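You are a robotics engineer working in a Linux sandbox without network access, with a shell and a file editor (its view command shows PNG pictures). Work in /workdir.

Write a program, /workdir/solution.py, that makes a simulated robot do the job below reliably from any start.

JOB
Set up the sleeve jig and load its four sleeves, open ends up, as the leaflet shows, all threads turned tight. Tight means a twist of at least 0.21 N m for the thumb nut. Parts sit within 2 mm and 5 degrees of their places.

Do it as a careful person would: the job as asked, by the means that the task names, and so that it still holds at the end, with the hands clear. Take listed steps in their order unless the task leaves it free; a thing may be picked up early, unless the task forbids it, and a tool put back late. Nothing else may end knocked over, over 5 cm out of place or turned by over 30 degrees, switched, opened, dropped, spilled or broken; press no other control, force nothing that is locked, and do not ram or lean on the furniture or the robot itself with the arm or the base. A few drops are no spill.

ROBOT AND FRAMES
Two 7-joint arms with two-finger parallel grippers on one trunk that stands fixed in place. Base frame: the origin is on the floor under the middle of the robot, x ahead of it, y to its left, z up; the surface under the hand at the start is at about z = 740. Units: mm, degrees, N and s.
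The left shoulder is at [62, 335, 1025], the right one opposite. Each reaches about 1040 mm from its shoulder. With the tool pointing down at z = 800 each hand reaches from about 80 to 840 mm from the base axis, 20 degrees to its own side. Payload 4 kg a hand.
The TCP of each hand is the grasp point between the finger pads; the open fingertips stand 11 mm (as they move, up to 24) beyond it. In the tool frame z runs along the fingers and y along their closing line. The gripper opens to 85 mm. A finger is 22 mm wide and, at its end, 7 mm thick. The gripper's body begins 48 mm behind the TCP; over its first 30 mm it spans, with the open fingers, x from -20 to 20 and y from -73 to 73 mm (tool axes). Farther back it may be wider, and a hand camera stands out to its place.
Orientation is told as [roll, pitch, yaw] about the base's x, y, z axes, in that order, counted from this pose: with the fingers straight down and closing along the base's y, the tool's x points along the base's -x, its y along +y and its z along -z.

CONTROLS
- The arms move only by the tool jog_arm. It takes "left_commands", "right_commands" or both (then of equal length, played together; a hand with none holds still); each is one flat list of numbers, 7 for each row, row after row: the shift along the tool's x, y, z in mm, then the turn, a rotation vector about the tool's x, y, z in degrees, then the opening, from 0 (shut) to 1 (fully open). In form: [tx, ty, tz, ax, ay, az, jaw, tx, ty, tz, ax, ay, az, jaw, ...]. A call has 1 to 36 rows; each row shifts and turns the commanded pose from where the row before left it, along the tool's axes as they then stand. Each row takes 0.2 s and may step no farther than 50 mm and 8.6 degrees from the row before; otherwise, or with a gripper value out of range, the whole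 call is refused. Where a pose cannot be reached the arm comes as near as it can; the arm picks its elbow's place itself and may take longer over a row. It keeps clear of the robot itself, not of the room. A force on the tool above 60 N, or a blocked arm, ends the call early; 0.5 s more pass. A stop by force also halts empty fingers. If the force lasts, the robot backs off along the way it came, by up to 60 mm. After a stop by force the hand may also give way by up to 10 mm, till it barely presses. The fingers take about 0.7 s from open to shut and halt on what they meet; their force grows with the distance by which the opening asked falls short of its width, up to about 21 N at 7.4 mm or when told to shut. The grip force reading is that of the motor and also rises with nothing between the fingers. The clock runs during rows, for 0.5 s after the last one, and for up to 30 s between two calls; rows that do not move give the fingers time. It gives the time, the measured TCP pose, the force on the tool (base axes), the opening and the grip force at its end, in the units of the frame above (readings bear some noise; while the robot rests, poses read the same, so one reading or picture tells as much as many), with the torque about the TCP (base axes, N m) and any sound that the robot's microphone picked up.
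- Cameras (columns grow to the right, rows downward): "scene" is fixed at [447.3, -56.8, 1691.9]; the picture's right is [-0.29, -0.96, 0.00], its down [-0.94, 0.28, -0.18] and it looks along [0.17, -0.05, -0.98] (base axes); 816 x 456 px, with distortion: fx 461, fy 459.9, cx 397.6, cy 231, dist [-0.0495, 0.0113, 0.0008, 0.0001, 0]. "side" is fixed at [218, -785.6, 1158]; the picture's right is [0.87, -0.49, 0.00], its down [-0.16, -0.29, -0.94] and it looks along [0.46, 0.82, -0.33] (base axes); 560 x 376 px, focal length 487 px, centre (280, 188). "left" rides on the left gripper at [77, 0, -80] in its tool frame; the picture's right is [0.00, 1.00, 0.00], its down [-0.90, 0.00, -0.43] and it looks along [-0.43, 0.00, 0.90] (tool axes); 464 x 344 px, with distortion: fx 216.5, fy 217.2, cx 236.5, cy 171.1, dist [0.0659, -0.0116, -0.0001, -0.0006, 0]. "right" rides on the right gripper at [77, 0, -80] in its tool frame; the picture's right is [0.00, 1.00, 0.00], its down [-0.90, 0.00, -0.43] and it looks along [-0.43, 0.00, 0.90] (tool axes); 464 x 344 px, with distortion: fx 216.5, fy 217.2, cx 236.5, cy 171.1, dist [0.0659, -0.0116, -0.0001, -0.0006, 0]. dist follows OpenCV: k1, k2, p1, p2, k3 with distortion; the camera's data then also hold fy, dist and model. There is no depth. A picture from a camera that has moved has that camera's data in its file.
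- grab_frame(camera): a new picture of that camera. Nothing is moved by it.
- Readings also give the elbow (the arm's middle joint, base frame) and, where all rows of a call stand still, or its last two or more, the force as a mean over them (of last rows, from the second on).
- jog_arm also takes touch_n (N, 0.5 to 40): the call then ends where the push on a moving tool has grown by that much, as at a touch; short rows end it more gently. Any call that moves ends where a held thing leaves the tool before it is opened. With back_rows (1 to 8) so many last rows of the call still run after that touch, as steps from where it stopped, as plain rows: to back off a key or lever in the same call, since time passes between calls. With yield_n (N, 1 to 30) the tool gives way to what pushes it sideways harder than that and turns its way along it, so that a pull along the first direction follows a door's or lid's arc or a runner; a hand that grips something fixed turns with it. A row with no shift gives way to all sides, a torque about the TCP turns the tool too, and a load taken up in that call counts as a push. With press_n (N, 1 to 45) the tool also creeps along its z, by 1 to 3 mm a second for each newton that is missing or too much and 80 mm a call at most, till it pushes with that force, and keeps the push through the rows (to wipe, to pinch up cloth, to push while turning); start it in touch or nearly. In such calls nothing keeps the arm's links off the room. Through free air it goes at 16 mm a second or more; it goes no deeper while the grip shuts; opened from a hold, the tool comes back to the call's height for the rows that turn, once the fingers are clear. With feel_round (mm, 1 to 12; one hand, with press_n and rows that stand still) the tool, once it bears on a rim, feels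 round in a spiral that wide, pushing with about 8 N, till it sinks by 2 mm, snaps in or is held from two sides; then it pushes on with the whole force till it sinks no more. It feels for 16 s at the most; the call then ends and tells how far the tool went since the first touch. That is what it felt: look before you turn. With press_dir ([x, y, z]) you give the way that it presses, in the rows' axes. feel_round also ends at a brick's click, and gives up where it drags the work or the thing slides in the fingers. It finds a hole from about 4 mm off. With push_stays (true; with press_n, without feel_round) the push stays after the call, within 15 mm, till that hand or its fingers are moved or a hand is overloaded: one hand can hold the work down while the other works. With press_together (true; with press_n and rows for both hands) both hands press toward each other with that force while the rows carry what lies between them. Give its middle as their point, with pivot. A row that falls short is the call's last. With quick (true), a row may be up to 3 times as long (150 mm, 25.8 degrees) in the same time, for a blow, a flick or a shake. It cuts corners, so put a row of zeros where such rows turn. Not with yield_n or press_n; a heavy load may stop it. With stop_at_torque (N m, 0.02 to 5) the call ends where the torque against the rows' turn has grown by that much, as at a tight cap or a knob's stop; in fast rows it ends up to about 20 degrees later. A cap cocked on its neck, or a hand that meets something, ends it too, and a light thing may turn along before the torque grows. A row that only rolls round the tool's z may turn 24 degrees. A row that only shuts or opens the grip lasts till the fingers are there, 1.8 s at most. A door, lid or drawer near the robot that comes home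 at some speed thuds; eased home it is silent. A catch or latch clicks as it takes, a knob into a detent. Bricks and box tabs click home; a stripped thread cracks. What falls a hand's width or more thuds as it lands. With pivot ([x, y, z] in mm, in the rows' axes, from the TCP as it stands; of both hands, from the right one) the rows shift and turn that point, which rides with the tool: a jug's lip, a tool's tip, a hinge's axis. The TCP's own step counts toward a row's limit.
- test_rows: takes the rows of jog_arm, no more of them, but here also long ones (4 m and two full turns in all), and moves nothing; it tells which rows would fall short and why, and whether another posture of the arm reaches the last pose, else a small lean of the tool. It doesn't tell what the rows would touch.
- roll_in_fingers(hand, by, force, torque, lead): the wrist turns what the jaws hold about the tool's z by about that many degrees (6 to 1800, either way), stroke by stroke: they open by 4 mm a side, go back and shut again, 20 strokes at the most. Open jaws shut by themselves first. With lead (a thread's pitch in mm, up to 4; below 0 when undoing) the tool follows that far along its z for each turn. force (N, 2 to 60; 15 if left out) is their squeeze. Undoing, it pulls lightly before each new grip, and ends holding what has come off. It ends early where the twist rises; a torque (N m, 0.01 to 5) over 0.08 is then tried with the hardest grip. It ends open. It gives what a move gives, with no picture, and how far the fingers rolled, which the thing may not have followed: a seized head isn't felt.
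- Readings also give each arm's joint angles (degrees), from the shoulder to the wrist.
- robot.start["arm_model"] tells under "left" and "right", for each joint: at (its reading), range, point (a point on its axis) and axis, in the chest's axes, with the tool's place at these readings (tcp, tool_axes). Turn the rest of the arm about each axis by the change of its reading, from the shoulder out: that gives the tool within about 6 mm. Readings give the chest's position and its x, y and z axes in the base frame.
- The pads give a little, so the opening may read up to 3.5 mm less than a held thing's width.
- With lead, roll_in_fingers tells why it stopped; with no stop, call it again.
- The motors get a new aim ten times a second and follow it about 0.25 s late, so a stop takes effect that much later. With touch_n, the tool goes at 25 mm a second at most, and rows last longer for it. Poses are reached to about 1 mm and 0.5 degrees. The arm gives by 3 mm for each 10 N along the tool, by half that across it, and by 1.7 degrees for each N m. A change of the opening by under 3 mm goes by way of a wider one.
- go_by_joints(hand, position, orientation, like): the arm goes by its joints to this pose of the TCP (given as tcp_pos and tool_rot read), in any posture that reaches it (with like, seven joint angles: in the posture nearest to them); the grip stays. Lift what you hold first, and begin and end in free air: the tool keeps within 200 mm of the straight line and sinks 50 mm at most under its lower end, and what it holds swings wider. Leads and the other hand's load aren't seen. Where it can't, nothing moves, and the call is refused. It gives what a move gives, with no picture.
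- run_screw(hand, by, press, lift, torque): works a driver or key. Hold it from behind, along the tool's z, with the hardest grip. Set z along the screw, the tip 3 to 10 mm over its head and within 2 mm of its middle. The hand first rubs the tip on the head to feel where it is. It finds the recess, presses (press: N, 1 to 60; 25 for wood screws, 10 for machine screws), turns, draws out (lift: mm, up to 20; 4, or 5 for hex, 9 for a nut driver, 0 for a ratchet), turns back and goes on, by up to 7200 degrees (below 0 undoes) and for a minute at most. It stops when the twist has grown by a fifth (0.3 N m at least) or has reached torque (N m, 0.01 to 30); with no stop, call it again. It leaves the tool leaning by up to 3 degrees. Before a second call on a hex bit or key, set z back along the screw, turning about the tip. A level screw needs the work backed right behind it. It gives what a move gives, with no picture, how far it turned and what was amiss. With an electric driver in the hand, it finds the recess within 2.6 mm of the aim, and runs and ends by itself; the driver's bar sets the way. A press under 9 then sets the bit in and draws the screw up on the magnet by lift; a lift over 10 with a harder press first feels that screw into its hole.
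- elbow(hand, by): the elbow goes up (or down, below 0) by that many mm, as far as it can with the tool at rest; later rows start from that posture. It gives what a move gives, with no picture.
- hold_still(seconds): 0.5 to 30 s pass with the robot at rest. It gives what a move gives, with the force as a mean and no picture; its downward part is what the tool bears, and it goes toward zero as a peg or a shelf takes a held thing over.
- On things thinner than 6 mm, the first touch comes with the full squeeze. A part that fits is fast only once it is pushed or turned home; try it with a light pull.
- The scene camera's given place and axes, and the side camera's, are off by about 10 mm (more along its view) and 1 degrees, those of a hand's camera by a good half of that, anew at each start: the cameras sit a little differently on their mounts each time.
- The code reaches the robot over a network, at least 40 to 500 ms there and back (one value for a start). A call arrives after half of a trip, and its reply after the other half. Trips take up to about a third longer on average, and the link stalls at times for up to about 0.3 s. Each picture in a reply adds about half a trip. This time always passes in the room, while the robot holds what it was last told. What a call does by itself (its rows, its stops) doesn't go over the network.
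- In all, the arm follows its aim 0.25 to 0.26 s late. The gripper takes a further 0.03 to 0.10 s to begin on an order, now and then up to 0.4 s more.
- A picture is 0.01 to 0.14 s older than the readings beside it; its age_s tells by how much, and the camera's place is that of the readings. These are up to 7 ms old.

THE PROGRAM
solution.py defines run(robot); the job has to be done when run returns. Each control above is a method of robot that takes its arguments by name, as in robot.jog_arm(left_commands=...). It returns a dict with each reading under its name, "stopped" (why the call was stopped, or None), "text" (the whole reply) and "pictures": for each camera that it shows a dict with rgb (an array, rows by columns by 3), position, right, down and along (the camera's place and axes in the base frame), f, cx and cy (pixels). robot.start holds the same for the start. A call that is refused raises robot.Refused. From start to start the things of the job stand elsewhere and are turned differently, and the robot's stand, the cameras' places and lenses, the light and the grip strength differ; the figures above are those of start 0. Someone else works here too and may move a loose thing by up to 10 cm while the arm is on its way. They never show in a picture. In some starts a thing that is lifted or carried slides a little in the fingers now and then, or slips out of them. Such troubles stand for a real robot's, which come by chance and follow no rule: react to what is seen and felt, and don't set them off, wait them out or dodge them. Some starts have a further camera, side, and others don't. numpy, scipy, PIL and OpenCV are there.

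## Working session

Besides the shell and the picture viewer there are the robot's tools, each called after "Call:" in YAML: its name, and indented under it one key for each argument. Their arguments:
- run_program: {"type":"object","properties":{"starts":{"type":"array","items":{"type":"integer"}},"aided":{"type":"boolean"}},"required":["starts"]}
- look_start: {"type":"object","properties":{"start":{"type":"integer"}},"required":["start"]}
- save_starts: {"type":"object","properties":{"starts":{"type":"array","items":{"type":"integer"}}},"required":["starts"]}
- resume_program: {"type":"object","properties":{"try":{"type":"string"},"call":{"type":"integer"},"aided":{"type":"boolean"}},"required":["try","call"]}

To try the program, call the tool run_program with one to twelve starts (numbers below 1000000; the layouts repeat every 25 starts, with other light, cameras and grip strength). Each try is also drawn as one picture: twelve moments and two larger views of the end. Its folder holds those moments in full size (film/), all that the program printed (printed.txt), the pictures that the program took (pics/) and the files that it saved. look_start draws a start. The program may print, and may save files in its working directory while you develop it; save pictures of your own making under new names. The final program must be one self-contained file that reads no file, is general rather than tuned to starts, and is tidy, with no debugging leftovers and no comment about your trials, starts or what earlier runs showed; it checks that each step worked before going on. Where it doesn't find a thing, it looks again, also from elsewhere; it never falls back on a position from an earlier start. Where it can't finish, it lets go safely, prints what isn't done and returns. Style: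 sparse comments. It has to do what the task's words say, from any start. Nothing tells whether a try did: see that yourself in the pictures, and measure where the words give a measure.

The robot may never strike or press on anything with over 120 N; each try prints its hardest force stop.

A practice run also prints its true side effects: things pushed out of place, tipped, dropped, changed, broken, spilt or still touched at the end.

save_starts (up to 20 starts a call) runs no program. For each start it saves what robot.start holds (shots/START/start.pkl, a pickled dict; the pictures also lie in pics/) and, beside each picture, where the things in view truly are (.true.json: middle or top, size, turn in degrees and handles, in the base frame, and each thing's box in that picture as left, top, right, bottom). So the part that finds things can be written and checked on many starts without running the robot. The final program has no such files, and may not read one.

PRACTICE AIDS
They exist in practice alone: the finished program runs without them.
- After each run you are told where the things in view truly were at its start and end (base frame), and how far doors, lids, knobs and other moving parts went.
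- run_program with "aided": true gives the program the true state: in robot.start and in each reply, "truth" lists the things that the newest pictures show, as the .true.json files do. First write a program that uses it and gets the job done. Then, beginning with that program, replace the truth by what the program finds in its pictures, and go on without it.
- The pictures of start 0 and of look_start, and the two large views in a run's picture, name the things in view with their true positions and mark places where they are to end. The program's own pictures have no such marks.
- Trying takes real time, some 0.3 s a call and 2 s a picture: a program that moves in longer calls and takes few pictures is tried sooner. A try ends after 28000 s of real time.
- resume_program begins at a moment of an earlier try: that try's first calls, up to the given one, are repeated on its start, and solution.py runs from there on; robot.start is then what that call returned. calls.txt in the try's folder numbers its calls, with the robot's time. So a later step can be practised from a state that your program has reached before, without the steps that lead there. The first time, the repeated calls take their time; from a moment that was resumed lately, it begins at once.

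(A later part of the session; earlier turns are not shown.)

```bash
cd /workdir && cat dev/p4b_find.py dev/p4c_round.py dev/wrap.py dev/inject.py dev/rec.py dev/off.py
```

```text
def filled(views, kind, pose):
    """The part of the thing's body that shows its colour, in the view where that is largest."""
    return max(view.share(kind.colour, pose(0.8 * kind.surface)) for view in views)


def hidden(point, eye, solids):
    sight = np.linspace(point, eye, 60)
    return any(solid.distance(sight).min() < 0 for solid in solids)


def sightings(view, kind, solids):
    """Where patches of this part's colour, and of no more than its size, meet the solids; the largest first."""
    for area, pixel, thickness in blobs(view, kind.colour):
        line = view.camera.pos + np.arange(40, 700, 2)[:, None] * view.ray(pixel)
        hit = (np.min([solid.distance(line + -min(kind.radius, 9) * Z) for solid in solids], 0) < 0).argmax()
        offset = view.camera.local(line[hit])
        size = area / view.focal.prod() * offset[2] ** 3 / norm(offset)
        if hit and 0.15 < size / (kind.width * max(kind.height, 20)) < 2.6 and thickness * (size / area) ** 0.5 < 2 * kind.width:
            yield line[hit]


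def fit_near(views, kind, pose, reach):
    """Fits a part that has at most slid or rolled along the level that it is on."""
    yaws = steps(12, 3) if abs(pose.axis[2]) < 0.95 else [0]
    poses = [pose.nudged(np.r_[0, 0, 0, 0, 0, yaw]) for yaw in yaws]
    _, pose = search(views, kind.outline, poses, grid(steps(reach, 1), steps(reach, 1), [0]))
    return refine(views, kind.outline, pose, [3, 3, 0.3, 0.3, 0.3, 3 * (len(yaws) > 1)], spans=(1.6, 1.4, 1.2))


def fit_standing(view, kind, place, bench):
    """The score and pose of a part that stands on the bench where the view shows this place."""
    pose, support = fit_near([view], kind, Pose(view.on_level(view.project(place), bench + kind.height / 2)), 6)
    return support * filled([view], kind, pose), pose


def fit_bridge(views, guess):
    poses = [guess.nudged(np.r_[0, 0, 0, pitch, 0, yaw], guess.rot).turned(roll * Y)
             for roll in range(-75, 91, 15) for pitch in (-5, 0, 5) for yaw in (-1, 0, 1)]
    _, pose = search(views, BRIDGE.outline, poses, grid(steps(6, 2), steps(6, 3), steps(12, 4)) @ guess.rot.T)
    return refine(views, BRIDGE.outline, pose, [4, 4, 4, 3, 8, 2], pose.rot)


def fit_fallen_bridge(views, guess):
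    poses = [guess.nudged(np.r_[0, 0, 0, pitch, 0, yaw], guess.rot).turned(roll * Y)
             for roll in steps(50, 25) for pitch in steps(21, 3.5) for yaw in steps(6, 1.5)]
    _, pose = search(views, BRIDGE.outline, poses, grid(steps(12, 2.5), [0], steps(20, 4)) @ guess.rot.T)
    _, pose = search(views, BRIDGE.outline, [pose], grid([0], steps(60, 1.5), [0]) @ pose.rot.T)
    return fit_bridge(views, pose)


def spot_bridge(views, jig, leaflet, fallen):
    """Fits of the bridge as it lies on the mat, or, if it has fallen, on the jig."""
    def allowed(places):
        return (leaflet.distance(places) > 12) & (jig.local(places)[..., 1] > OTHER_STATION)
    body, around = [(0, 0, 9, 135)], [(-24, 0, 4, 135), (24, 0, 4, 135), (0, 156, 12, 5), (0, -156, 12, 5)]
    chart = Chart(views, jig.pos, jig.pos[2] + BENCH + 20)
    score, guess = chart.best_match(body, chart.bench, around, np.arange(-90, 90, 2), allowed)
    if score > 0.25:
        yield fit_bridge(views, guess)
    for level in (15, -15) if fallen else ():
        chart = Chart(views, jig.pos, jig.pos[2] + level, 330)
        yield fit_fallen_bridge(views, chart.best_match(body, 1 - chart.pale, around, np.arange(-90, 90, 2), allowed)[1])


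def spot_leaflet(chart, jig):
    """The middle of the leaflet's lower edge."""
    def allowed(places):
        local = jig.local(places)
        return (local[..., 0] > 70) & (np.abs(local[..., 1]) < 200)
    score, pose = chart.best_match([(8, 0, 6, 200), (50, 0, 20, 180)],
                                   chart.bench, [(-6, 0, 4, 200), (6, 225, 4, 10), (6, -225, 4, 10)], np.arange(-24, 25, 1.5), allowed)
    return pose if score > 0.2 else None


def fit_holder(views, jig):
    _, pose = search(views, holder_outline, [jig @ Pose(HOLDER)], grid(steps(24, 1.5), steps(24, 1.5), [0]))
    return refine(views, holder_outline, pose, [3, 3, 0.5, 0, 0, 2])


def fit_held(view, load):
    """The held part's pose in the tool frame, allowing for a downward slide or a twist between the pads."""
    kind, tool = load.kind, view.tool
    closing, pads = tool.rot[:, 1], Pose([0, 0, 14])
    # One picture cannot tell distance, so the fit keeps to shifts across the line of sight.
    sideways = unit(cross(closing, tool(load.pose.pos) - view.camera.pos))
    axes = np.c_[sideways, closing, cross(sideways, closing)]
    spread = [2, 0.4, 0, 0.4, 1.5, 0.4] if kind is BRIDGE else [0.5, 0.4, 0, 0.5, 1.0, 0.5]

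    def telling(eye):
        """The edges that such a slide moves."""
        model = kind.outline(eye)
        return model[(np.abs(model[:, 3:] @ load.pose.rot[1]) > 0.4) | (kind is BRIDGE)]
    poses = [tool @ pads.turned(tilt * Y) @ pads.inverse() @ load.pose for tilt in sorted(steps(30, 1.5), key=abs)]
    _, found = search([view], telling, poses, np.arange(-3, 20)[:, None] * cross(closing, cross(closing, Z)))
    kept, slid = (refine([view], kind.outline, pose, spread, axes, spans=(2, 1.5, 1.2))[0] for pose in (tool @ load.pose, found))
    scores = [search([view], telling, [pose], np.zeros((1, 3)))[0] for pose in (kept, slid)]
    shift = norm(view.project(slid(kind.surface)) - view.project(kept(kind.surface))).max()
    _dbg('kept', scores[0], 'slid', scores[1], tool.local(slid.pos) - load.pose.pos, turn_of(slid.rot @ kept.rot.T), shift)
    return tool.inverse() @ (slid if scores[1] > 1.3 * scores[0] + 0.03 and shift > 3 else kept)


class Patch:
    """The patch of a part's colour that a view shows near a place."""

    def __init__(self, view, kind, place):
        self.view, self.kind = view, kind
        reach = int((kind.height / 2 + 45) * view.focal[0] / max(view.camera.local(place)[2], 50))
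        self.corner = np.clip(np.round(view.project(place)).astype(int) - reach, 0, view.size - 1)
        window = np.s_[self.corner[1]:self.corner[1] + 2 * reach, self.corner[0]:self.corner[0] + 2 * reach]
        self.free = view.free[window]
        coloured = view.colours[kind.colour][window] & self.free
        _, labels, stats, middles = cv2.connectedComponentsWithStats(coloured.astype(np.uint8))
        weight = stats[:, 4] / (1 + (3.5 * norm(middles + self.corner - view.project(place)) / reach) ** 2)
        weight[0] = 0
        self.mask = (labels == weight.argmax()) & (labels > 0)
        self.ray = view.ray(middles[weight.argmax()] + self.corner) if self.mask.sum() > 30 else None

    def overlap(self, pose):
        body = np.zeros(self.mask.shape, np.uint8)
        pixels = self.view.project(pose(0.97 * self.kind.surface)) - self.corner
        cv2.fillConvexPoly(body, cv2.convexHull(np.round(8 * pixels).astype(np.int32)), 1, shift=3)
        body = (body > 0) & self.free
        return (body & self.mask).sum() / max((body | self.mask).sum(), 1)


def overlap(patches, pose):
    return np.mean([patch.overlap(pose) for patch in patches])


def fits_askew(views, patches, kind, centre):
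    """Poses at any tilt in which the part covers its patches, each with its support by edges."""
    axes = [turn(yaw * Z) @ turn(tilt * Y) @ Z for tilt, step in ((30, 45), (60, 30), (90, 15)) for yaw in range(0, 360, step)]
    starts = []
    for pose in sorted((Pose(centre, frame_along(axis)) for axis in axes), key=lambda pose: -overlap(patches, pose)):
        if all(abs(pose.axis @ other.axis) < 0.85 for other in starts):
            starts.append(pose)
    for start in starts[:5] + [Pose(centre)]:
        twist = minimize(lambda t: -overlap(patches, start.nudged(np.r_[t, 0], start.rot)), np.zeros(5), method="Nelder-Mead",
                         options={"initial_simplex": np.vstack([np.zeros(5), np.diag([4, 4, 4, 12, 12])]), "maxfev": 120}).x
        rough = start.nudged(np.r_[twist, 0], start.rot)
        for pose in (rough, rough.turned(180 * X)):
            _, pose = search(views, kind.outline, [pose], grid(*[steps(3, 1)] * 3))
            yield refine(views, kind.outline, pose, [2, 2, 2, 6, 6, 0], pose.rot, spans=(2, 1.5, 1.2))


def fits_at_rest(views, kind, places):
    """The best poses standing, lying and standing on its head at one of these places, each with its support by edges."""
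    lying = [(90, yaw) for yaw in (range(0, 180, 5) if kind in SLEEVES.values() else range(0, 360, 12))]
    middle = np.median(places, 0)
    for attitudes in ([(0, 0)], lying, [(180, 0)]):
        _, pose = search(views, kind.outline, [resting(kind, middle, *attitude) for attitude in attitudes], places - middle)
        yield refine(views, kind.outline, pose, [2, 2, 0.05, 0, 0, 4], spans=(2, 1.5, 1.2))


def fit_round(views, kind, place, solids, confusing):
    """A score and a round part's pose, however it rests, from close views. Its ends may be swapped."""
    patches = [Patch(view.without(confusing), kind, place) for view in views]
    patches = [patch for patch in patches if patch.ray is not None]
    if len(patches) < 2:
        return 0.0, Pose(place)
    across = [np.eye(3) - np.outer(patch.ray, patch.ray) for patch in patches]
    centre = np.linalg.solve(sum(across) + 0.01 * np.eye(3),
                             sum(a @ patch.view.camera.pos for a, patch in zip(across, patches)) + 0.01 * place)
    fits = [(support * overlap(patches, pose), pose) for pose, support in fits_askew(views, patches, kind, centre)]
    centre = max(fits, key=lambda fit: fit[0])[1].pos
    fits = [(score, pose) for score, pose in fits if lowest(kind, pose) > solids[0].top - 1]
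    places = put_down(centre + grid(steps(8, 1), steps(8, 1), [0]), solids)
    fits += [(1.3 * support * overlap(patches, pose), pose) for pose, support in fits_at_rest(views, kind, places)]
    return max(fits, key=lambda fit: fit[0])


def fit_by_edges(views, kind, place, solids):
    """Like fit_round, for a part that does not stand out by its colour."""
    places = put_down(place + grid(steps(54, 1.8), steps(54, 1.8), [0]), solids)
    return max(((0.43 * support, pose) for pose, support in fits_at_rest(views, kind, places)), key=lambda fit: fit[0])


def openness(views, kind, pose):
    """About 1 if the end at +z looks open and -1 if it looks shut; 0 if no view faces it.

    A bore is dark. The shut end of a lying sleeve is dark too, but it mirrors the green mat."""
    top, total, weights = kind.height / 2, 0.0, 1e-6
    middle = pose(np.vstack([ring(share * kind.bore, top, 8)[:, :3] for share in (0.2, 0.5)]))
    for view in views:
        eye = pose.local(view.camera.pos) - top * Z
        if unit(eye)[2] < 0.4 or not view.sees(middle).all():
            continue
        if kind in NESTS.values():
            face = pose(ring((kind.bore + kind.radius) / 2, top, 24)[:, :3])
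            verdict = np.log(view.colour_at(face).max() / view.colour_at(middle).max()) / 0.3 - 1
        elif pose.axis[2] > 0.7:
            wall = pose(kind.radius * heading(bearing(eye)) + (top - np.arange(5, 14, 2)[:, None]) * Z)
            verdict = np.log(view.colour_at(wall)[0] / view.colour_at(middle)[0]) / 0.4
        else:
            beside = [view.colour_at(middle + shift * cross(pose.axis, Z)) for shift in steps(2, 1)]
            redness = max(np.log(red / green) for red, green, _ in beside)
            verdict = (redness - 0.5) / 0.3 if kind.colour == "copper" else (redness + 0.22) / 0.12
        weight = (100 * unit(eye)[2] / norm(eye)) ** 4
        total, weights = total + weight * verdict, weights + weight
    return total / weights


def open_end_lead(views, kind, pose):
    """How much more the end at +z looks open than the other one."""
    ends = [openness(views, kind, end) for end in (pose, pose.turned(180 * X))]
    _dbg('ends', ends)
    return ends[0] - ends[1]


# ---- development wrapper ----
import pickle as _pk, time as _tm, traceback as _tb
np.set_printoptions(precision=1, suppress=True, linewidth=200)
class _Rec:
    def __init__(s, robot):
        s._r = robot; s.start = robot.start; s.Refused = robot.Refused; s.log = [('start', {}, s._strip(robot.start))]; s.n = 0
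        s.f = open('calls.log', 'w'); s.truth = None
    def _strip(s, rep):
        return {k: ({c: {a: b for a, b in p.items() if a != 'rgb'} for c, p in v.items()} if k == 'pictures' else v) for k, v in rep.items()}
    def __getattr__(s, name):
        def call(**k):
            rep = getattr(s._r, name)(**k); s.n += 1
            s.log.append((name, k, s._strip(rep)))
            h = k.get('hand') or k.get('camera') or ('left' if 'left_commands' in k else 'right')
            ex = {a: (b[:110] if isinstance(b, str) else b) for a, b in rep.items() if not a.startswith(('left_', 'right_', 'chest', 'stopped in', 'stops so')) and a not in ('text', 'pictures', 'truth', 'clock', 'taken') and b is not None and 'joints allow' not in a}
            o = {a: b for a, b in k.items() if 'commands' not in a and a not in ('hand', 'camera')}
            if h + '_tcp_pos' in rep:
                g = lambda a: str(rep[h + '_' + a]).replace(',', '')
                print(s.n, rep['clock'], h[0], name[:4], o or '', g('tcp_pos'), g('tool_rot'), 'F', g('wrist_force'), 'Tz', rep[h + '_ft_torque'][2], 'o', g('opening'), 'j7', rep[h + '_joint angles'][6], ex or '', file=s.f, flush=True)
            else:
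                print(s.n, h[0], name, ex or '', file=s.f, flush=True)
            if 'truth' in rep: s.truth = rep['truth']
            return rep
        return call
_real_run = run
def run(robot):
    global _REC
    _REC = r = _Rec(robot); t = _tm.time()
    try: _real_run(r)
    finally:
        _pk.dump(r.log, open('log.pkl', 'wb')); print('real time', round(_tm.time() - t), 'cpu', round(_tm.process_time()))
def _dbg(*a):
    print(f'[{_REC.n} {_REC.clock():.0f}]', *[round(float(x), 2) if isinstance(x, float) else x for x in a], flush=True)
def _truth(kind, pose):
    t = _REC.truth
    if not t: return ''
    t = [q for q in (t['things'] if isinstance(t, dict) else t) if q['name'] == kind.name]
    if not t: return 'truth: none'
    q = min(t, key=lambda q: norm(q['centre'] - pose.pos))
    return f"truth-est {np.array(q['centre']) - pose.pos} tilt {q['tilt']} yaw {q['yaw']}"
_Rec.clock = lambda s: next(r['clock'] for _, _, r in s.log[::-1] if 'clock' in r)


# ---- development: deliberate drops ----
import random as _rnd
_P = dict(nest=0.35, bridge=0.4, nut=0.5, sleeve=0.6); _MAX = dict(nest=2, bridge=1, nut=2, sleeve=3); _NOSCREW = True
_count = dict.fromkeys(_P, 0); _play = Hand.play; _R = None
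def _dropping_play(self, poses, **options):
    global _R
    _R = _R or _rnd.Random(int(sum(self.robot.start['left_tcp_pos']) * 10) + _SEED)
    key = self.load and self.load.kind.name.split()[-1]
    if key and not options and norm(flat(poses[-1].pos - self.aim.pos)) > 60 and _count[key] < _MAX[key] and _R.random() < _P[key]:
        _count[key] += 1
        far = [i for i, p in enumerate(poses) if norm(flat(p.pos - self.aim.pos)) > 20 and norm(flat(p.pos - poses[-1].pos)) > 10]
        r = _R.choice(far); batch = (poses[:r + 5] + [poses[-1]] * 5)[:r + 5][:36]
        rows = self.rows(batch); c = rows[self.name + '_commands']
        for i in range(r, min(r + 3, len(batch))): c[7 * i + 6] = (self.opening + 10) / 85
        self.call('jog_arm', **rows); self.lose_aim(); self.play([self.aim]) if False else None
        _dbg('*** DROPPED', self.load.kind.name, 'near', batch[r].pos)
        self.lost, self.load = self.load, None
        raise Setback('dropped on purpose')
    return _play(self, poses, **options)
Hand.play = _dropping_play
_SEED = 0
if _NOSCREW:
    Job.tighten = lambda self, hand, slot: None
    _seated = Job.judge
    Job.judge = lambda self, hand, slot, views: (True, 1) if slot.kind is NUT else _seated(self, hand, slot, views)

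def _work_on(self, step):
    for slot in step:
        for _ in range(8):
            try:
                if not slot.done:
                    _dbg('-----', slot)
                    self.fill(slot)
            except Setback as setback:
                print(f"{slot}: {setback}")
                self.recover(slot)
                if 'was found' in str(setback): break
Job.work_on = _work_on
import sys,re; sys.path.insert(0,'/workdir/dev')
from off import *
g=code('p1_core.py','p2_vision.py','p3_hand.py','p4_world.py','p4b_find.py','p4c_round.py'); globals().update({k:v for k,v in g.items() if k[0]!='_'})
g['_dbg']=lambda *a:None
K={k.name:k for k in (*NESTS.values(),*SLEEVES.values(),NUT,BRIDGE)}
def mounts(run):
    M={}
    for l in open(f'/workdir/runs/{run}/printed.txt'):
        m=re.search(r'calibrated (\w+) \[(.*?)\]',l)
        if m: M[m[1]]=np.array(m[2].split(),float)
    return M
def view(run,n,F={}):
    if run not in F: F[run]=frames(run,g)
    fr,log=F[run]; f=[f for f in fr if f[0]==n][0]
    return View(f[2],mounts(run)[f[1]],f[3],f[4]),log[n][2]
def crop(v,im,p,sc,r=60):
    u=v.project(p).astype(int); u=np.clip(u,r,v.size-r)
    return im[(u[1]-r)*sc:(u[1]+r)*sc,(u[0]-r)*sc:(u[0]+r)*sc]

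def tr(rep,name,near):
    t=rep.get('truth')
    if not t: return None
    t=t['things'] if isinstance(t,dict) else t
    t=[q for q in t if q['name']==name]
    return min(t,key=lambda q:norm(q['centre']-np.array(near))) if t else None
def scene(run,name):
    L=open(f'/workdir/runs/{run}/printed.txt').read()
    m=re.search(r'calibrated right \[.*?\] \[(.*?)\] (\S+)',L); jig=Pose(np.array(m[1].split(),float),turn(float(m[2])*Z))
    h=np.array(re.search(r'holder \[(.*?)\]',L)[1].split(),float); holder=jig@Pose(h)
    S=fixtures(jig,holder)
    if 'sleeve' in name or 'nut' in name: S.append(Thing(BRIDGE,jig@Pose([0,0,29])))
    return jig,holder,S
def last_views(run,n,count=3):
    fr,_=frames(run,g) if run not in view.__defaults__[0] else view.__defaults__[0][run]
    ns=[f[0] for f in fr if f[0]<=n][-count:]
    return [view(run,k)[0] for k in ns],view(run,ns[-1])[1]
import sys,glob,pickle,cv2,numpy as np,time
def code(*names):
    g={'__name__':'sol'}
    exec(compile(''.join(open('/workdir/dev/'+n).read() for n in names),'sol','exec'),g); return g
np.set_printoptions(precision=2,suppress=True,linewidth=200)
def frames(run,g):
    """[(call number, hand, picture, tool pose, opening)] and the log"""
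    log=pickle.load(open(f'/workdir/runs/{run}/log.pkl','rb'))
    files=[f for f in sorted(glob.glob(f'/workdir/runs/{run}/pics/*.png'),key=lambda f:int(f.split('/')[-1].split('_')[0])) if not f.split('/')[-1].startswith('000_')]
    out=[]; last=log[0][2]
    for n,(name,k,rep) in enumerate(log):
        if 'left_tcp_pos' in rep: last=rep
        if name=='grab_frame':
            h=k['camera']; pic=dict(rep['pictures'][h]); f=files[len(out)]; pic['rgb']=cv2.imread(f)[:,:,::-1].copy(); pic['file']=f
            if h not in('left','right'): out.append((n,h,pic,None,None)); continue
            rot=g['Rotation'].from_euler('xyz',last[h+'_tool_rot'],degrees=True).as_matrix()@g['TOOL_DOWN']
            out.append((n,h,pic,g['Pose'](last[h+'_tcp_pos'],rot),last[h+'_opening']))
    return out,log
def things(log,upto=None):
    T={}
    for name,k,rep in log[:upto]:
        t=rep.get('truth')
        if t:
            for q in (t['things'] if isinstance(t,dict) else t): T[q['name'],tuple(q['centre'])]=q
    return list(T.values())
def show(v,items=(),sc=2,mask=False):
    im=cv2.resize(np.clip(v.raw[:,:,::-1],0,255).astype(np.uint8),None,fx=sc,fy=sc,interpolation=cv2.INTER_CUBIC)
    if mask:
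        cs,_=cv2.findContours(cv2.resize(v.free.astype(np.uint8),im.shape[1::-1],interpolation=0),cv2.RETR_LIST,cv2.CHAIN_APPROX_NONE); cv2.drawContours(im,cs,-1,(0,255,255),1)
    for o,p in items:
        for u in v.trace(o,p)[1]: cv2.circle(im,(int(round((u[0]+.5)*sc-.5)),int(round((u[1]+.5)*sc-.5))),1 if sc>2 else 0,(255,0,255),-1)
    return im
def colours(v):
    im=np.zeros(v.raw.shape,np.uint8)
    for k,c in dict(bench=(0,90,0),grey=(200,200,200),brass=(0,255,255),copper=(0,120,255),red=(0,0,255),blue=(255,0,0)).items(): im[v.colours[k]]=c
    return im
def tile(ims,cols,out='/tmp/m.png'):
    h=max(i.shape[0] for i in ims); w=max(i.shape[1] for i in ims)
    W=np.zeros((h*((len(ims)+cols-1)//cols),w*cols,3),np.uint8)
    for k,i in enumerate(ims): W[h*(k//cols):h*(k//cols)+i.shape[0],w*(k%cols):w*(k%cols)+i.shape[1]]=i
    cv2.imwrite(out,W)
```

```bash
cd /workdir && sed -n 1,300p dev/p5_job.py
```

```text
class Workplace:
    """What is known of the bench, and how the hands move and look about on it."""

    def __init__(self, robot):
        self.hands = self.right, self.left = Hand(robot, "right"), Hand(robot, "left")
        self.jig = self.holder = self.leaflet = self.chart = None
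        self.fixed, self.loose = [], []
        self.upset = False
        self.steps = [[Slot(NESTS[colour], y, POCKET_FLOOR, 0, 0, 38) for y, colour, _ in STATIONS],
                      [Slot(BRIDGE, 0, POST_SHOULDER, STUD_TOP, 0, 28)],
                      [Slot(NUT, y, BRIDGE_TOP, STUD_TOP, BRIDGE_TOP, 4) for y in POSTS],
                      [Slot(SLEEVES[metal], y, NEST_FLOOR, BRIDGE_TOP, BRIDGE_TOP, 50) for y, _, metal in STATIONS]]
        self.slots = sum(self.steps, [])

    @property
    def bench(self):
        return self.jig.pos[2] + BENCH

    def things(self):
        return self.loose + [slot.thing for slot in self.slots if slot.thing]

    def solids(self, but=None):
        return self.fixed + [thing for thing in self.things() if thing is not but]

    def missing(self, kind):
        return sum(slot.kind is kind for slot in self.slots) > sum(thing.kind is kind for thing in self.things())

    def route(self, hand, goal):
        """The lowest way to the goal that keeps the hand and its load clear of everything."""
        start, solids = hand.aim, self.solids()
        if not solids:
            return [goal]
        cloud = hand_cloud(round(max(hand.jaw, hand.opening)))
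        if hand.load:
            cloud = np.vstack([cloud, hand.load.pose(hand.load.kind.surface)])

        def room(pose):
            return gaps(pose(cloud), solids, 20.0).min()
        ends = [(pose.pos, room(pose)) for pose in (start, goal)]

        def shortfall(pose):
            return min([11.0 if hand.load else 16.0] + [gap - 1.5 + 0.1 * norm(pose.pos - end) for end, gap in ends]) - room(pose)
        best = (np.inf, None)
        for back, rise, swerve in itertools.product((0, 90), (0, 15, 35, 55, 90, 140), (0, -85, 85) if hand.load else (0,)):
            first, last = (pose + (max(start.pos[2], goal.pos[2]) + rise - pose.pos[2]) * Z + -back * X for pose in (start, goal))
            via = [start, *map(hand.drawn_in, (first, last + swerve * X, last)), goal]
            goals = [pose for before, pose in zip(via, via[1:-1]) if min(norm(pose.pos - p.pos) for p in (before, goal)) > 3]
            for goals in [[goal]] * (best[1] is None) + [goals + [goal]]:
                worst = -np.inf
                for pose in hand.course(goals, 16):
                    worst = max(worst, shortfall(pose)) if worst < best[0] else worst
                best = min(best, (worst, goals), key=lambda option: option[0])
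                if best[0] <= 0:
                    return goals
        if best[0] > 9:
            raise Setback("there is no clear way for the hand")
        return best[1]

    def park(self, hand):
        if not hand.parked:
            hand.move(*self.route(hand, Pose([330, 430 * hand.side, 1000], tool_rot(90 * hand.side))))
            hand.parked = True

    def travel(self, hand, goal):
        self.park(self.left if hand is self.right else self.right)
        hand.parked = False
        hand.move(*self.route(hand, goal))

    def look_from(self, hand, pose):
        self.travel(hand, hand.drawn_in(pose))
        return hand.look()

    def look_down(self, hand, place, yaw=90):
        hand.jaw = 85.0
        return self.look_from(hand, Pose(place, tool_rot(hand.side * yaw)))

    def stances(self, hand, point, directions):
        """(direction, tool pose) for those directions from which the camera gets a clear, close look at the point."""
        solids = [solid for solid in self.solids() if solid.distance(point) > 0]
        for direction in directions:
            for distance in (135, 170, 210, 260):
                tool = hand.peering(point, direction, distance)
                if hand.reaches(tool) and gaps(tool(hand_cloud(85)), self.solids(), 20.0).min() > 14:
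                    if not hidden(point + 12 * direction, tool(hand.eye), solids):
                        yield direction, tool
                    break

    def look_round(self, point, count):
        """Close views of the point from sides that are well apart, with the hand that took them."""
        directions = [turn(yaw * Z) @ turn(slope * Y) @ Z for slope in (48, 26) for yaw in range(0, 360, 30)]
        options = {hand: list(self.stances(hand, point, directions)) for hand in self.hands}
        hand = max(self.hands, key=lambda hand: len(options[hand]) - 5 * hand.parked)
        chosen = options[hand][:1]
        while len(chosen) < min(count, len(options[hand])):
            chosen.append(max(options[hand], key=lambda option: min(angle(option[0], other) for other, _ in chosen)))
        hand.jaw = 85.0
        tools = sorted((tool for _, tool in chosen), key=hand.winding, reverse=hand.winding(hand.aim) > 160)
        return hand, [self.look_from(hand, tool) for tool in tools]

    def find_jig(self):
        for place in ((560, -60, 1020), (560, -280, 1020), (520, 120, 1020), (420, -100, 1060), (640, -200, 1040)):
            view = self.look_down(self.right, place)
            self.jig = spot_jig(view, SURFACE - BENCH)
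            if self.jig:
                self.lay_out(self.jig @ Pose(HOLDER), self.jig @ Pose([170, 0, BENCH]))
                return view
        raise Setback("the jig was not found")

    def lay_out(self, holder, leaflet_edge):
        self.holder, self.leaflet = holder, leaflet_solid(leaflet_edge)
        self.fixed = fixtures(self.jig, holder) + [self.leaflet, leaflet_solid(self.jig @ Pose([170, -570, BENCH]))]

    def calibrate(self, hand, views, stances):
        for extra, needed in ((stances, 0.62), (((150, 20), (60, 25), (240, 15)), 0.45)):
            for winding, lean in extra:
                rot = hand.facing(self.jig.pos, winding, lean)
                views.append(self.look_from(hand, Pose(self.jig.pos - 125 * rot[:, 2], rot)))
            hand.mount, hand.jig, agreement = calibrate(views, self.jig, hand is self.left)
            _dbg('calibrated', hand.name, hand.mount, hand.jig.pos, bearing(hand.jig.rot[:, 0]), agreement)
            for view in views:
                view.remount(hand.mount)
            if agreement > needed:
                return
        raise Setback(f"the {hand.name} camera could not be calibrated on the jig")

    def get_bearings(self):
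        right = [self.find_jig(), self.look_down(self.right, self.jig([-20, 170, 215]))]
        self.calibrate(self.right, right, ((200, 10), (110, 35), (20, 10), (20, 35)))
        self.jig = self.right.jig
        holder_view = self.look_down(self.right, self.jig(HOLDER) + 140 * Z)
        left = [self.look_down(self.left, self.jig([-20, 220, 215]))]
        self.calibrate(self.left, left, ((200, 20), (110, 35), (25, 20)))
        views = right + left + [holder_view]
        self.chart = Chart(views, self.jig.pos, self.bench + 3)
        holder, support = fit_holder([holder_view], self.jig)
        edge = spot_leaflet(self.chart, self.jig)
        _dbg('holder', self.jig.local(holder.pos), support, 'leaflet', edge and self.jig.local(edge.pos))
        self.lay_out(holder, edge or self.jig @ Pose([170, 0, BENCH]))
        self.read_holder(holder_view)
        self.take_stock(views)

    def read_holder(self, view):
        for hole in HOLDER_HOLES:
            pose = self.holder @ Pose(hole + (HOLE_FLOOR + 32.5) * Z)
            kind = SLEEVES["copper" if filled([view], SLEEVES["copper"], pose) > 0.25 else "aluminium"]
            support = fit_near([view], kind, pose, 1)[1]
            _dbg('hole', kind.name, support, filled([view], SLEEVES["copper"], pose))
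            if support > (0.38 if self.upset and kind.colour == "aluminium" else 0.25) and self.is_new(pose.pos, kind):
                self.loose.append(Thing(kind, pose))

    def is_new(self, place, kind):
        return self.missing(kind) and all(thing.distance(place) > 6 for thing in self.things() if thing.kind is kind)

    def look_alikes(self, kind):
        """The hulls of known things that have about this part's colour."""
        alike = {"brass": ("brass", "copper"), "copper": ("copper", "brass", "red"), "aluminium": ("aluminium", "grey")}
        known = [thing for thing in self.things() if thing.kind.colour in alike.get(kind.colour, (kind.colour,))]
        return [solid.corners(2.5) for solid in known + (self.fixed[2:] if kind.colour == "aluminium" else [])]

    def suspects(self, view, kind):
        """Places at which the view shows an unaccounted patch of this part's colour."""
        for place in sightings(view.without(self.look_alikes(kind)), kind, self.fixed):
            on_bench = self.fixed[1].distance(place) < 110 or view.share("bench", place + ring(45, 0, 24)[:, :3]) > 0.5
            if on_bench and min(solid.distance(place) for solid in (self.leaflet, self.fixed[2], self.fixed[-1])) > 3:
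                yield place

    def notice(self, views):
        """Forgets loose things whose places show bare bench, and adds missing ones that stand on it."""
        for view, thing in itertools.product(views, self.loose):
            if thing.kind.width > 10 and view.share("bench", thing.pose(0.6 * thing.kind.surface)) > 0.75 and thing in self.loose:
                _dbg('gone', thing.kind.name, thing.pose.pos)
                self.loose.remove(thing)
        kinds = [kind for kind in (*NESTS.values(), NUT) if self.missing(kind) and not self.upset]
        found = [(*fit_standing(view, kind, place, self.bench), kind, view.camera.pos) for view in views for kind in kinds
                 for place in self.suspects(view, kind)]
        for score, pose, kind, eye in sorted(found, key=lambda fit: -fit[0]):
            if score > 0.33 and self.is_new(pose.pos, kind) and not hidden(pose(kind.height / 2 * Z), eye, self.solids()):
                _dbg('noticed', kind.name, pose.pos, score)
                self.loose.append(Thing(kind, pose))

    def take_stock(self, views):
        self.notice(views)
        if self.missing(BRIDGE) and len(views) > 1:
            for pose, support in spot_bridge(views, self.jig, self.leaflet, self.upset and len(views) < 6):
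                _dbg('bridge', pose.pos, turn_of(pose.rot), support, _truth(BRIDGE, pose))
                if support > 0.42:
                    self.loose.append(Thing(BRIDGE, pose))
                    break

    def inspect(self, kind, place):
        """Finds out from all round how a part rests near this place, and which is its open end."""
        def clear(view, point):
            others = [thing for thing in self.things() if thing.kind.width == kind.width]
            return view.past(self.solids(), point).without(thing.corners(1.5) for thing in others)
        hand, views = self.look_round(place, 3)
        cleared = [clear(view, place) for view in views]
        score, pose = fit_round(cleared, kind, place, self.solids(), self.look_alikes(kind))
        if score < 0.18 and kind.colour == "aluminium" and len(views) > 1:
            score, pose = fit_by_edges(cleared, kind, place, self.solids())
        _dbg('inspected', kind.name, place, pose.pos, pose.axis, score, _truth(kind, pose))
        if score < 0.18:
            return
        if kind is not NUT:
            views = [clear(view, pose.pos) for view in views]
            for end in (pose, pose.turned(180 * X)):
                if end.axis[2] > -0.4 and abs(open_end_lead(views, kind, pose)) < 1.6:
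                    face = end(kind.height / 2 * Z)
                    toward = [unit(turn(yaw * Z) @ end.axis + rise * Z) for rise in (0.55, 0.9) for yaw in (0, 25, -25)]
                    tools = [tool for _, tool in self.stances(hand, face, toward)]
                    for tool in sorted(tools, key=lambda tool: round(norm(tool(hand.eye) - face)))[:1]:
                        views.append(clear(self.look_from(hand, tool), face))
            if open_end_lead(views, kind, pose) < 0:
                pose = pose.turned(180 * X)
        _dbg('rests', pose.pos, pose.axis, _truth(kind, pose))
        self.loose.append(Thing(kind, pose))

    def search_for(self, kind, hint):
        """Looks over the bench, beginning at the hint, until no part of this kind is missing."""
        lookouts = [(self.right, -20, 120, 90), (self.right, -20, -110, 90), (self.right, -120, -380, 60), (self.right, 30, -60, 180),
                    (self.right, -150, -60, 20), (self.right, 60, 60, 10), (self.right, 40, -280, 0), (self.left, -20, 200, 90),
                    (self.left, 30, 200, 170), (self.left, -150, 200, 20), (self.left, -20, 0, 90), (self.left, 60, 300, 10)]
        if hint is not None:
            x, y, _ = self.jig.local(hint)
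            hand = min(self.hands, key=lambda hand: hand.parked)
            lookouts[:0] = [(hand, min(x, 60), y, 90), (hand, min(x, 60), y, 200)]
        if kind in SLEEVES.values():
            self.read_holder(self.look_down(self.right, self.holder.pos + 140 * Z))
        views, tried = [], []
        for hand, x, y, yaw in lookouts:
            if not self.missing(kind):
                return
            views.append(self.look_down(hand, self.jig([x, y, 190]), yaw))
            self.take_stock(views)
            places = list(self.suspects(views[-1], kind))[:2] if kind is not BRIDGE else []
            if kind.colour == "aluminium" and len(views) in (2, 7):
                places += [self.holder.pos + 25 * Z] if len(views) == 2 else list(self.jig(grid([0], [-100, 0, 100], [20])))
            for place in places:
                if self.missing(kind) and all(norm(place - other) > 25 for other in tried):
                    tried.append(place)
                    self.inspect(kind, place)

    def examine(self, thing, view):
        """Corrects a loose thing's pose from a close view."""
        kind, needed = thing.kind, 0.3
        clear = view.past(self.solids(thing), thing.pose.pos)
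        ground = put_down([thing.pose.pos], self.solids(thing))[0, 2]
        if kind is BRIDGE:
            poses = [thing.pose.nudged(np.r_[0, 0, 0, 0, 0, yaw]) for yaw in steps(6, 1.5)]
            across = unit(cross(thing.pose.rot[:, 1], Z))
            _, pose = search([view], kind.outline, poses, grid(steps(15, 1.5), steps(108, 3)) @ [across, thing.pose.rot[:, 1]])
            pose, support = refine([view], kind.outline, pose, [3, 3, 0.7, 1, 1, 2], pose.rot)
        elif abs(thing.pose.axis[2]) > 0.99 and ground > lowest(kind, thing.pose) + 8:
            pose, support = refine([view], kind.outline, thing.pose, [0.5, 0.5, 0.2, 0.7, 0.7, 0], floor=ground)
            needed = 0.15
        else:
            pose, support = fit_near([clear], kind, thing.pose, 9)
        _dbg('examined', kind.name, pose.pos, pose.axis, support, filled([clear], kind, pose), _truth(kind, pose))
        if support < needed or filled([clear], kind, pose) < 0.2:
            self.loose.remove(thing)
            raise Setback(f"the {kind.name} is not as it was seen")
        thing.pose = pose
        self.notice([view])


class Job(Workplace):
    APPROACH = 65.0
    THREAD_LEAD = 1.25
    ROUNDS, ATTEMPTS = 3, 4

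    def __init__(self, robot):
        super().__init__(robot)
        self.hint, self.failed_grips = None, []

    def ways_in(self, hand, slot, load, leeway=1.0):
        """The tool poses in which the hand can seat its load."""
        if (slot.kind is NUT and abs(load.pose.pos[0]) > 2.2) or (slot.kind is BRIDGE and abs(load.pose.axis[1]) > 0.12):
            return []
        return [tool for tool in seatings(hand.jig @ slot.seat, load)
                if lean_of(tool) < leeway * slot.max_lean and lowest_fingertip(tool, 0) > hand.jig.pos[2] + slot.rim - 1
                and hand.reaches(tool + slot.depth * Z)]

    def detour(self, hand, slot, load):
        """The cost of the setting down and gripping anew that this hold would call for."""
        return 0 if self.ways_in(hand, slot, load) else 150 if slot.kind is BRIDGE else 150 + 1.5 * best_rest(load, 0.0)

    def plan_grip(self, slot):
        """The cheapest (hand, thing, tool pose, width, opening) for fetching a part to the slot."""
        options = []
        for thing in self.loose:
            if thing.kind is slot.kind:
                in_the_way = thing.kind in NESTS.values() and self.fixed[1].distance(thing.pose.pos * [1, 1, 0] + self.bench * Z) < 0.1
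                urgency = 600 * in_the_way + 0.3 * self.jig.local(thing.pose.pos)[1]
                options += [(cost - urgency, thing, tool, span) for tool, span, cost in grasps(thing)]
        best, detours = (np.inf, None), {}
        for (cost, thing, tool, span), hand in itertools.product(sorted(options, key=lambda option: option[0]), self.hands):
            if cost > best[0]:
                break
            if not hand.reaches(tool):
```

```bash
cd /workdir && sed -n 300,600p dev/p5_job.py; cat /tmp/t50.py
```

```text
            if not hand.reaches(tool):
                continue
            load = held(thing, tool, span)
            key = (hand.name, *np.round(load.pose.axis, 2), *np.round(load.pose.pos))
            if key not in detours:
                detours[key] = self.detour(hand, slot, load)
            cost += detours[key] + 12 * hand.parked + 0.04 * abs(hand.winding(tool) - hand.winding(hand.aim))
            cost += 0.01 * norm(tool.pos - hand.aim.pos) + sum(
                80 * (norm(tool.pos - other.pos) < 15 and norm(turn_of(tool.rot @ other.rot.T)) < 25) for other in self.failed_grips)
            for spare, extra in ((18, 0), (11, 12), (6, 30)):
                if cost + extra < best[0]:
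                    opening = round(span + spare)
                    sweep = np.vstack([tool(hand_cloud(opening) - back * Z) for back in (0, 22, 44, self.APPROACH)])
                    total = cost + extra + crowding(sweep, self.solids(thing))
                    best = min(best, (total, (hand, thing, tool, span, opening)), key=lambda option: option[0])
        if best[1] is None:
            self.dislodge(next(thing for thing in self.loose if thing.kind is slot.kind))
            raise Setback(f"the {slot.kind.name} could not be gripped where it was")
        _dbg('grip plan', best[1][0].name, best[1][2].pos, *yaw_and_lean(best[1][2].rot), best[1][3:], best[0], 'slant', angle(held(*best[1][1:4]).pose.axis, -Z))
        return best[1]

    def pick(self, slot):
        for _ in range(3):
            hand, thing, tool, span, opening = self.plan_grip(slot)
            hand.jaw, before, self.hint = opening, thing.pose, thing.pose.pos
            self.failed_grips.append(tool)
            self.examine(thing, self.look_from(hand, tool + -self.APPROACH * tool.axis))
            self.failed_grips.pop()
            tool = thing.pose @ before.inverse() @ tool
            if norm(thing.pose.pos - before.pos) < 6 and crowding(tool(hand_cloud(opening)), self.solids(thing)) < np.inf:
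                break
        else:
            raise Setback(f"the {slot.kind.name} keeps changing its place")
        self.failed_grips.append(tool)
        hand.move(tool + -32 * tool.axis)
        self.loose.remove(thing)
        if not hand.feel(tool, 5):
            hand.settle(tool, 0.9)
        elif norm(hand.pose.pos - tool.pos) > 3:
            raise Setback(f"the fingers met something beside the {slot.kind.name}")
        hand.shut()
        if not (6 < hand.opening < 35 if slot.kind is BRIDGE else -3.5 < hand.opening - span < 3):
            raise Setback(f"the fingers missed the {slot.kind.name}")
        self.failed_grips.pop()
        hand.load = held(thing, hand.pose, hand.opening)
        hand.move(hand.aim + 40 * Z, step=12)
        return hand

    def roomiest(self, hand, tools, but=None):
        cloud = hand_cloud(round(hand.opening + 9))
        costs = [crowding(tool(cloud), self.solids(but)) + 0.05 * abs(hand.winding(tool) - hand.winding(hand.aim))
                 + 0.5 * lean_of(tool) + 0.1 * max(0, norm(hand.to_wrist(tool)) - 650) for tool in tools]
        return tools[np.argmin(costs)] if min(costs, default=np.inf) < np.inf else None

    def let_go(self, hand):
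        hand.open(min(hand.opening + 9, 85))
        hand.move(hand.aim + 55 * unit(Z - hand.aim.axis), step=20)

    def clearings(self, kind):
        """Places on bare bench, the best for setting this part down first."""
        places = self.jig(grid(np.arange(-220, 61, 28), np.arange(-280, 400, 28), [BENCH]))
        area = (grid(steps(30, 10), steps(160, 20), [0]) if kind is BRIDGE
                else np.vstack([ring(radius, 0, 12)[:, :3] for radius in (12, 32, 52)]))
        room = [min(gaps(place + area + 5 * Z, self.solids()[1:], 45.0)) if self.chart.is_bare(place + area) else -np.inf
                for place in places]
        costs = 0.12 * norm(places - [500, 0, self.bench]) - room
        return [places[i] for i in np.argsort(costs) if room[i] > -20]

    def set_aside(self, hand):
        """Puts the held part on the bench, as nearly upright as this hold allows."""
        load, kind = hand.load, hand.load.kind
        load.pose = fit_held(hand.look(), load)
        tilt = best_rest(load, -6.0)

        def erectable(pose):
            return any(hand.reaches(tool) and hand.reaches(tool + -self.APPROACH * tool.axis) and tool.rot[2, 0] > 0
                       for tool, _, _ in side_grasps(kind, pose, self.bench + 1, (42,)) if abs(tool.rot[2, 1]) < 0.1)
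        for place in self.clearings(kind)[:40]:
            spots = [resting(kind, place, tilt, yaw) for yaw in range(0, 360, 180 if kind is BRIDGE else 20 if tilt == 90 else 360)]
            tools = [(tool, self.bench + 1 - headroom(tool, hand.opening))
                     for spot in spots if tilt != 90 or erectable(spot) for tool in seatings(spot, load)]
            tool = self.roomiest(hand, [tool + max(lift, 0) * Z for tool, lift in tools if lift < 7.5 and hand.reaches(tool)])
            if tool:
                _dbg('set aside', tilt, place, *yaw_and_lean(tool.rot))
                self.travel(hand, tool + 22 * Z)
                hand.feel(tool + -4 * Z, 2.5, 3)
                pose = tool @ load.pose
                self.let_go(hand)
                self.loose.append(Thing(kind, resting(kind, place, 0) if kind is BRIDGE else pose + (self.bench - lowest(kind, pose)) * Z))
                return
        raise Setback(f"there is no room to set the {kind.name} down")

    def dislodge(self, thing):
        """Sets the shut fingertips on a part that cannot be gripped and draws it into the open."""
        body, cloud = thing.pose(thing.kind.surface), hand_cloud(0)
        walls = [solid for solid in self.solids(thing) if solid.corners()[:, 2].max() > body[:, 2].min() + 4]
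        top, best = flat(thing.pose.pos) + body[:, 2].max() * Z, (np.inf, None)
        for way in map(heading, range(0, 360, 20)):
            rooms = [gaps(body + step * way, walls, 25.0).min() for step in (0, 6, 15, 28, 45)]
            if min(rooms) < min(rooms[0], 0) - 1:
                continue
            for hand, yaw, lean, offset in itertools.product(self.hands, range(0, 360, 45), (0, 25), (-3, 3, 9)):
                rot = tool_rot(bearing(way) + yaw, lean * cross(Z, way))
                tool = gripping(top + offset * way, rot[:, 1], rot[:, 2], 0, top[2])
                cost = lean + 2 * abs(offset + 3) + 12 * hand.parked - 2 * sum(rooms)
                if cost < best[0] and hand.reaches(tool) and hand.reaches(tool + 45 * way):
                    cost += crowding(np.vstack([tool(cloud) + step for step in (20 * Z, 0, 20 * way, 45 * way)]), self.solids(thing))
                    best = min(best, (cost, (hand, tool, way)), key=lambda option: option[0])
        self.loose.remove(thing)
        self.hint, self.upset = thing.pose.pos, True
        if best[1]:
            hand, tool, way = best[1]
            _dbg('dislodge', hand.name, tool.pos, *yaw_and_lean(tool.rot), way, best[0])
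            hand.shut()
            self.travel(hand, tool + 25 * Z)
            hand.feel(tool + -3 * Z, 2, 3)
            hand.move(hand.aim + -1.2 * Z)
            hand.feel(hand.aim + 45 * way, 14)
            hand.move(hand.aim + 40 * Z, step=20)

    def sight(self, hand, slot):
        """Measures the held part and its seat in one picture; returns the tool pose that joins them."""
        view = hand.look()
        before = hand.load.pose
        hand.load.pose = fit_held(view, hand.load)
        covers = [thing.corners(1) for thing in [Thing(slot.kind, hand.pose @ hand.load.pose)] + self.things()
                  if thing.pose.pos[2] > self.jig.pos[2] + 10]
        jig, agreement = refine([view.without(covers)], jig_outline, hand.jig, [0.7, 0.7, 0.1, 0, 0, 0.1])
        seat = (jig if agreement > 0.4 else hand.jig) @ slot.seat
        _dbg('held', slot.kind.name, hand.load.pose.pos - before.pos, turn_of(hand.load.pose.rot @ before.rot.T),
             _truth(slot.kind, hand.pose @ hand.load.pose), 'jig', jig.pos - hand.jig.pos, bearing(jig.rot[:, 0]), agreement)
        tool = nearest_seating(seat, hand.load, hand.aim)
        blocked = crowding(tool(hand_cloud(round(hand.opening))) + 2 * Z, self.solids()) == np.inf
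        if blocked or not self.ways_in(hand, slot, hand.load, 1.12):
            raise Setback(f"the {slot.kind.name} has slid too far in the fingers")
        return tool

    def push_down(self, hand, tool, slack):
        """Lowers the part until it bears; True if it is then within `slack` of its seat."""
        gap = np.inf
        for force in (5, 9, 12, 12):
            hand.feel(hand.aim + (tool.pos[2] - 5 - hand.aim.pos[2]) * Z, force, 3)
            before, gap = gap, hand.pose.pos[2] - tool.pos[2]
            _dbg('gap', gap, hand.force)
            if gap < slack or gap > before - 0.5:
                break
        return gap < slack

    def seat(self, hand, slot, tool):
        slack = slot.depth + 1 if slot.kind is NUT else 3.5 if slot.kind in SLEEVES.values() else 2.0
        self.travel(hand, tool + (slot.depth + 14) * Z)
        for attempt in range(3):
            tool = self.sight(hand, slot)
            above = tool + (slot.depth + 3) * Z
            hand.move(above)
            hand.settle(above)
            if self.push_down(hand, tool, slack):
                return
            if slot.kind is BRIDGE or attempt:
                hand.wiggle(1.0 + 0.4 * attempt) if slot.kind is BRIDGE else hand.feel_for_hole(4)
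                if self.push_down(hand, tool, slack):
                    return
            hand.move(hand.aim + (above.pos[2] + 11 - hand.aim.pos[2]) * Z, step=8)
        raise Setback(f"the {slot} does not go in")

    def take_hold_on_stud(self, slot):
        """Grips a thumb nut that already sits on its stud."""
        load = Thing(NUT, Pose([0, 0, tip_length(NUT.width) - 2], TOOL_DOWN))
        for hand in sorted(self.hands, key=lambda hand: hand.parked):
            tool = self.roomiest(hand, self.ways_in(hand, slot, load), slot.thing)
            if tool:
                hand.jaw = NUT.width + 16
                self.travel(hand, tool + 30 * Z)
                hand.feel(tool, 5)
                hand.settle(tool)
                return hand
        raise Setback(f"the {slot} is out of reach")

    def tighten(self, hand, slot):
        for _ in range(6):
            rolled = hand.screw(self.THREAD_LEAD, 0.32)
            hand.shut()
            if abs(hand.opening - NUT.width) > 4:
                self.lose_track(slot)
                raise Setback("the thumb nut has left its stud")
            tight = hand.resists(0.26)
            _dbg('rolled', rolled, hand.pose.pos, tight, hand.torque * 100)
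            if tight:
                return
        self.lose_track(slot)
        raise Setback("the thumb nut does not get tight")

    def judge(self, hand, slot, views):
        """Whether the views show the part in its seat, and how open its upper end looks."""
        kind, seat, rim = slot.kind, hand.jig @ slot.seat, hand.jig.pos[2] + slot.rim - 1
        top = seat((kind.height / 2 - 3) * Z)
        views = [view.past(self.solids(slot.thing), top) for view in views] if kind is not BRIDGE else views
        _, pose = search(views, kind.outline, [seat], grid([0], [0], np.arange(-9, 25)), rim)
        play = 1.2 if kind in SLEEVES.values() else 0.4
        pose, support = refine(views, kind.outline, pose, [play, play, 3, play, play, 0.1], floor=rim)
        shown = pose(0.8 * kind.surface)
        colour = max(view.share(kind.colour, shown[shown[:, 2] > rim + 2]) for view in views)
        opening = openness(views, kind, pose) if kind not in (BRIDGE, NUT) else 1.0
        _dbg('seated?', slot, pose.pos - seat.pos, support, colour, 'open', opening, _truth(kind, pose))
        return support > 0.3 and colour > 0.3 and norm(pose.pos - seat.pos) < (5 if kind in SLEEVES.values() else 2.5), opening

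    def lose_track(self, slot):
        slot.thing, self.hint, self.upset = None, self.jig(slot.seat.pos), True

    def confirm(self, hand, slot):
        """Books the slot as done if the part is seen in it, from here or else from round about."""
        seat = self.jig @ slot.seat
        slot.thing = Thing(slot.kind, seat)
        seated, opening = self.judge(hand, slot, [hand.look()])
        if not seated or opening < 0.4:
            hand, views = self.look_round(seat(slot.kind.height / 2 * Z), 3)
            seated, opening = self.judge(hand, slot, views) if views else (seated, opening)
        if not seated:
            self.lose_track(slot)
            raise Setback(f"the {slot.kind.name} is not seated")
        if opening < 0:
            slot.thing = None
            self.loose.append(Thing(slot.kind, seat.turned(180 * X)))
            raise Setback(f"the {slot.kind.name} is upside down")
        slot.done = True

    def fill(self, slot):
        """One go at a slot: it is filled, or a part for it is put down better placed."""
        if slot.thing:
            hand = self.take_hold_on_stud(slot) if slot.kind is NUT else min(self.hands, key=lambda hand: hand.parked)
        else:
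            if self.missing(slot.kind):
                self.search_for(slot.kind, self.hint)
            if not any(thing.kind is slot.kind for thing in self.loose):
                raise Setback(f"no {slot.kind.name} was found")
            hand = self.pick(slot)
            tool = self.roomiest(hand, self.ways_in(hand, slot, hand.load))
            if tool is None:
                return self.set_aside(hand)
            self.seat(hand, slot, tool)
            slot.thing = Thing(slot.kind, self.jig @ slot.seat)
        if slot.kind is NUT:
            self.tighten(hand, slot)
        if hand.jaw == 0:
            self.let_go(hand)
        self.confirm(hand, slot)

    def recover(self, slot):
        """Leaves both hands empty and in free air."""
        for hand in self.hands:
            if hand.load:
                with reported():
                    hand.move(hand.aim + 20 * Z, step=10)
                    self.set_aside(hand)
            if hand.load:
                with reported():
                    hand.feel(hand.aim + (self.bench - hand.aim.pos[2]) * Z, 3)
                hand.lost, hand.load = hand.load or hand.lost, None
            if hand.lost:
                self.hint, self.upset, hand.lost = (self.hint + hand.pose.pos) / 2, True, None
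                if slot.kind is not NUT and norm(flat(hand.pose.pos - self.jig(slot.seat.pos))) < 30:
                    slot.thing = Thing(slot.kind, self.jig @ slot.seat)
            if hand.pose.pos[2] < self.bench + 140:
                with reported():
                    hand.open(hand.jaw or min(hand.opening + 8, 85))
                    hand.move(hand.drawn_in(hand.aim + 50 * unit(Z - hand.aim.axis)), step=20)

    def work_on(self, step):
        """Fills the slots of one step of the leaflet, coming back to those that did not work."""
        for _, slot, _ in itertools.product(range(self.ROUNDS), step, range(self.ATTEMPTS)):
            try:
                if not slot.done:
                    _dbg('-----', slot)
                    self.fill(slot)
            except Setback as setback:
                print(f"{slot}: {setback}")
                self.recover(slot)
        if not all(slot.done for slot in step):
            raise Setback("This step could not be finished.")

    def finish(self):
        for hand in self.hands:
            with reported():
                self.park(hand)
        undone = [str(slot) for slot in self.slots if not slot.done]
        print("Not done: " + "; ".join(undone) if undone else "The jig is set up and loaded.")


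def run(robot):
    job = Job(robot)
    with reported():
        job.get_bearings()
        for step in job.steps:
            job.work_on(step)
    job.finish()
exec(open('/workdir/dev/rec.py').read())
out=[]
g['_dbg']=lambda *a:out.append(a)
for run in sys.argv[1:]:
  for l in open(f'/workdir/runs/{run}/printed.txt'):
    m=re.match(r'\[(\d+) \d+\] held (.*?) \[(.*?)\] \[(.*?)\] (\S+) truth-est \[(.*?)\] tilt (\d+)',l)
    if not m: continue
    n,name=int(m[1]),m[2]; k=K[name]; v,rep=view(run,n); q=tr(rep,name,v.tool.pos)
    if q['tilt'] not in (0,1,2,3,178,179,180): continue
    true=v.tool.inverse()@Pose(q['centre']); true.pos[1]=0
    if k is not BRIDGE:
        ax=unit(true.axis*[1,0,1]); true.rot=np.c_[cross(Y,ax),Y,ax]
    res=[]
    pads=Pose([0,0,14]); down=unit(v.tool.rot.T@-Z*[1,0,1])
    for slide,tilt in ((0,0),(4,0),(8,0),(0,8),(0,-8),(4,6)):
        before=pads.turned(-tilt*Y)@pads.inverse()@(true+-slide*down)
        p=fit_held(v,Thing(k,before)); foot=lambda p:p(-k.height/2*Z)
        e=(v.tool.rot@(foot(p)-foot(true)))
        res.append(f"{norm(e[:2]):4.1f}/{e[2]:5.1f} ({out[-1][1]:.2f} {out[-1][3]:.2f})")
    print(run[9:],n,name[:10].ljust(10),round(lean_of(v.tool)),*res)
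```

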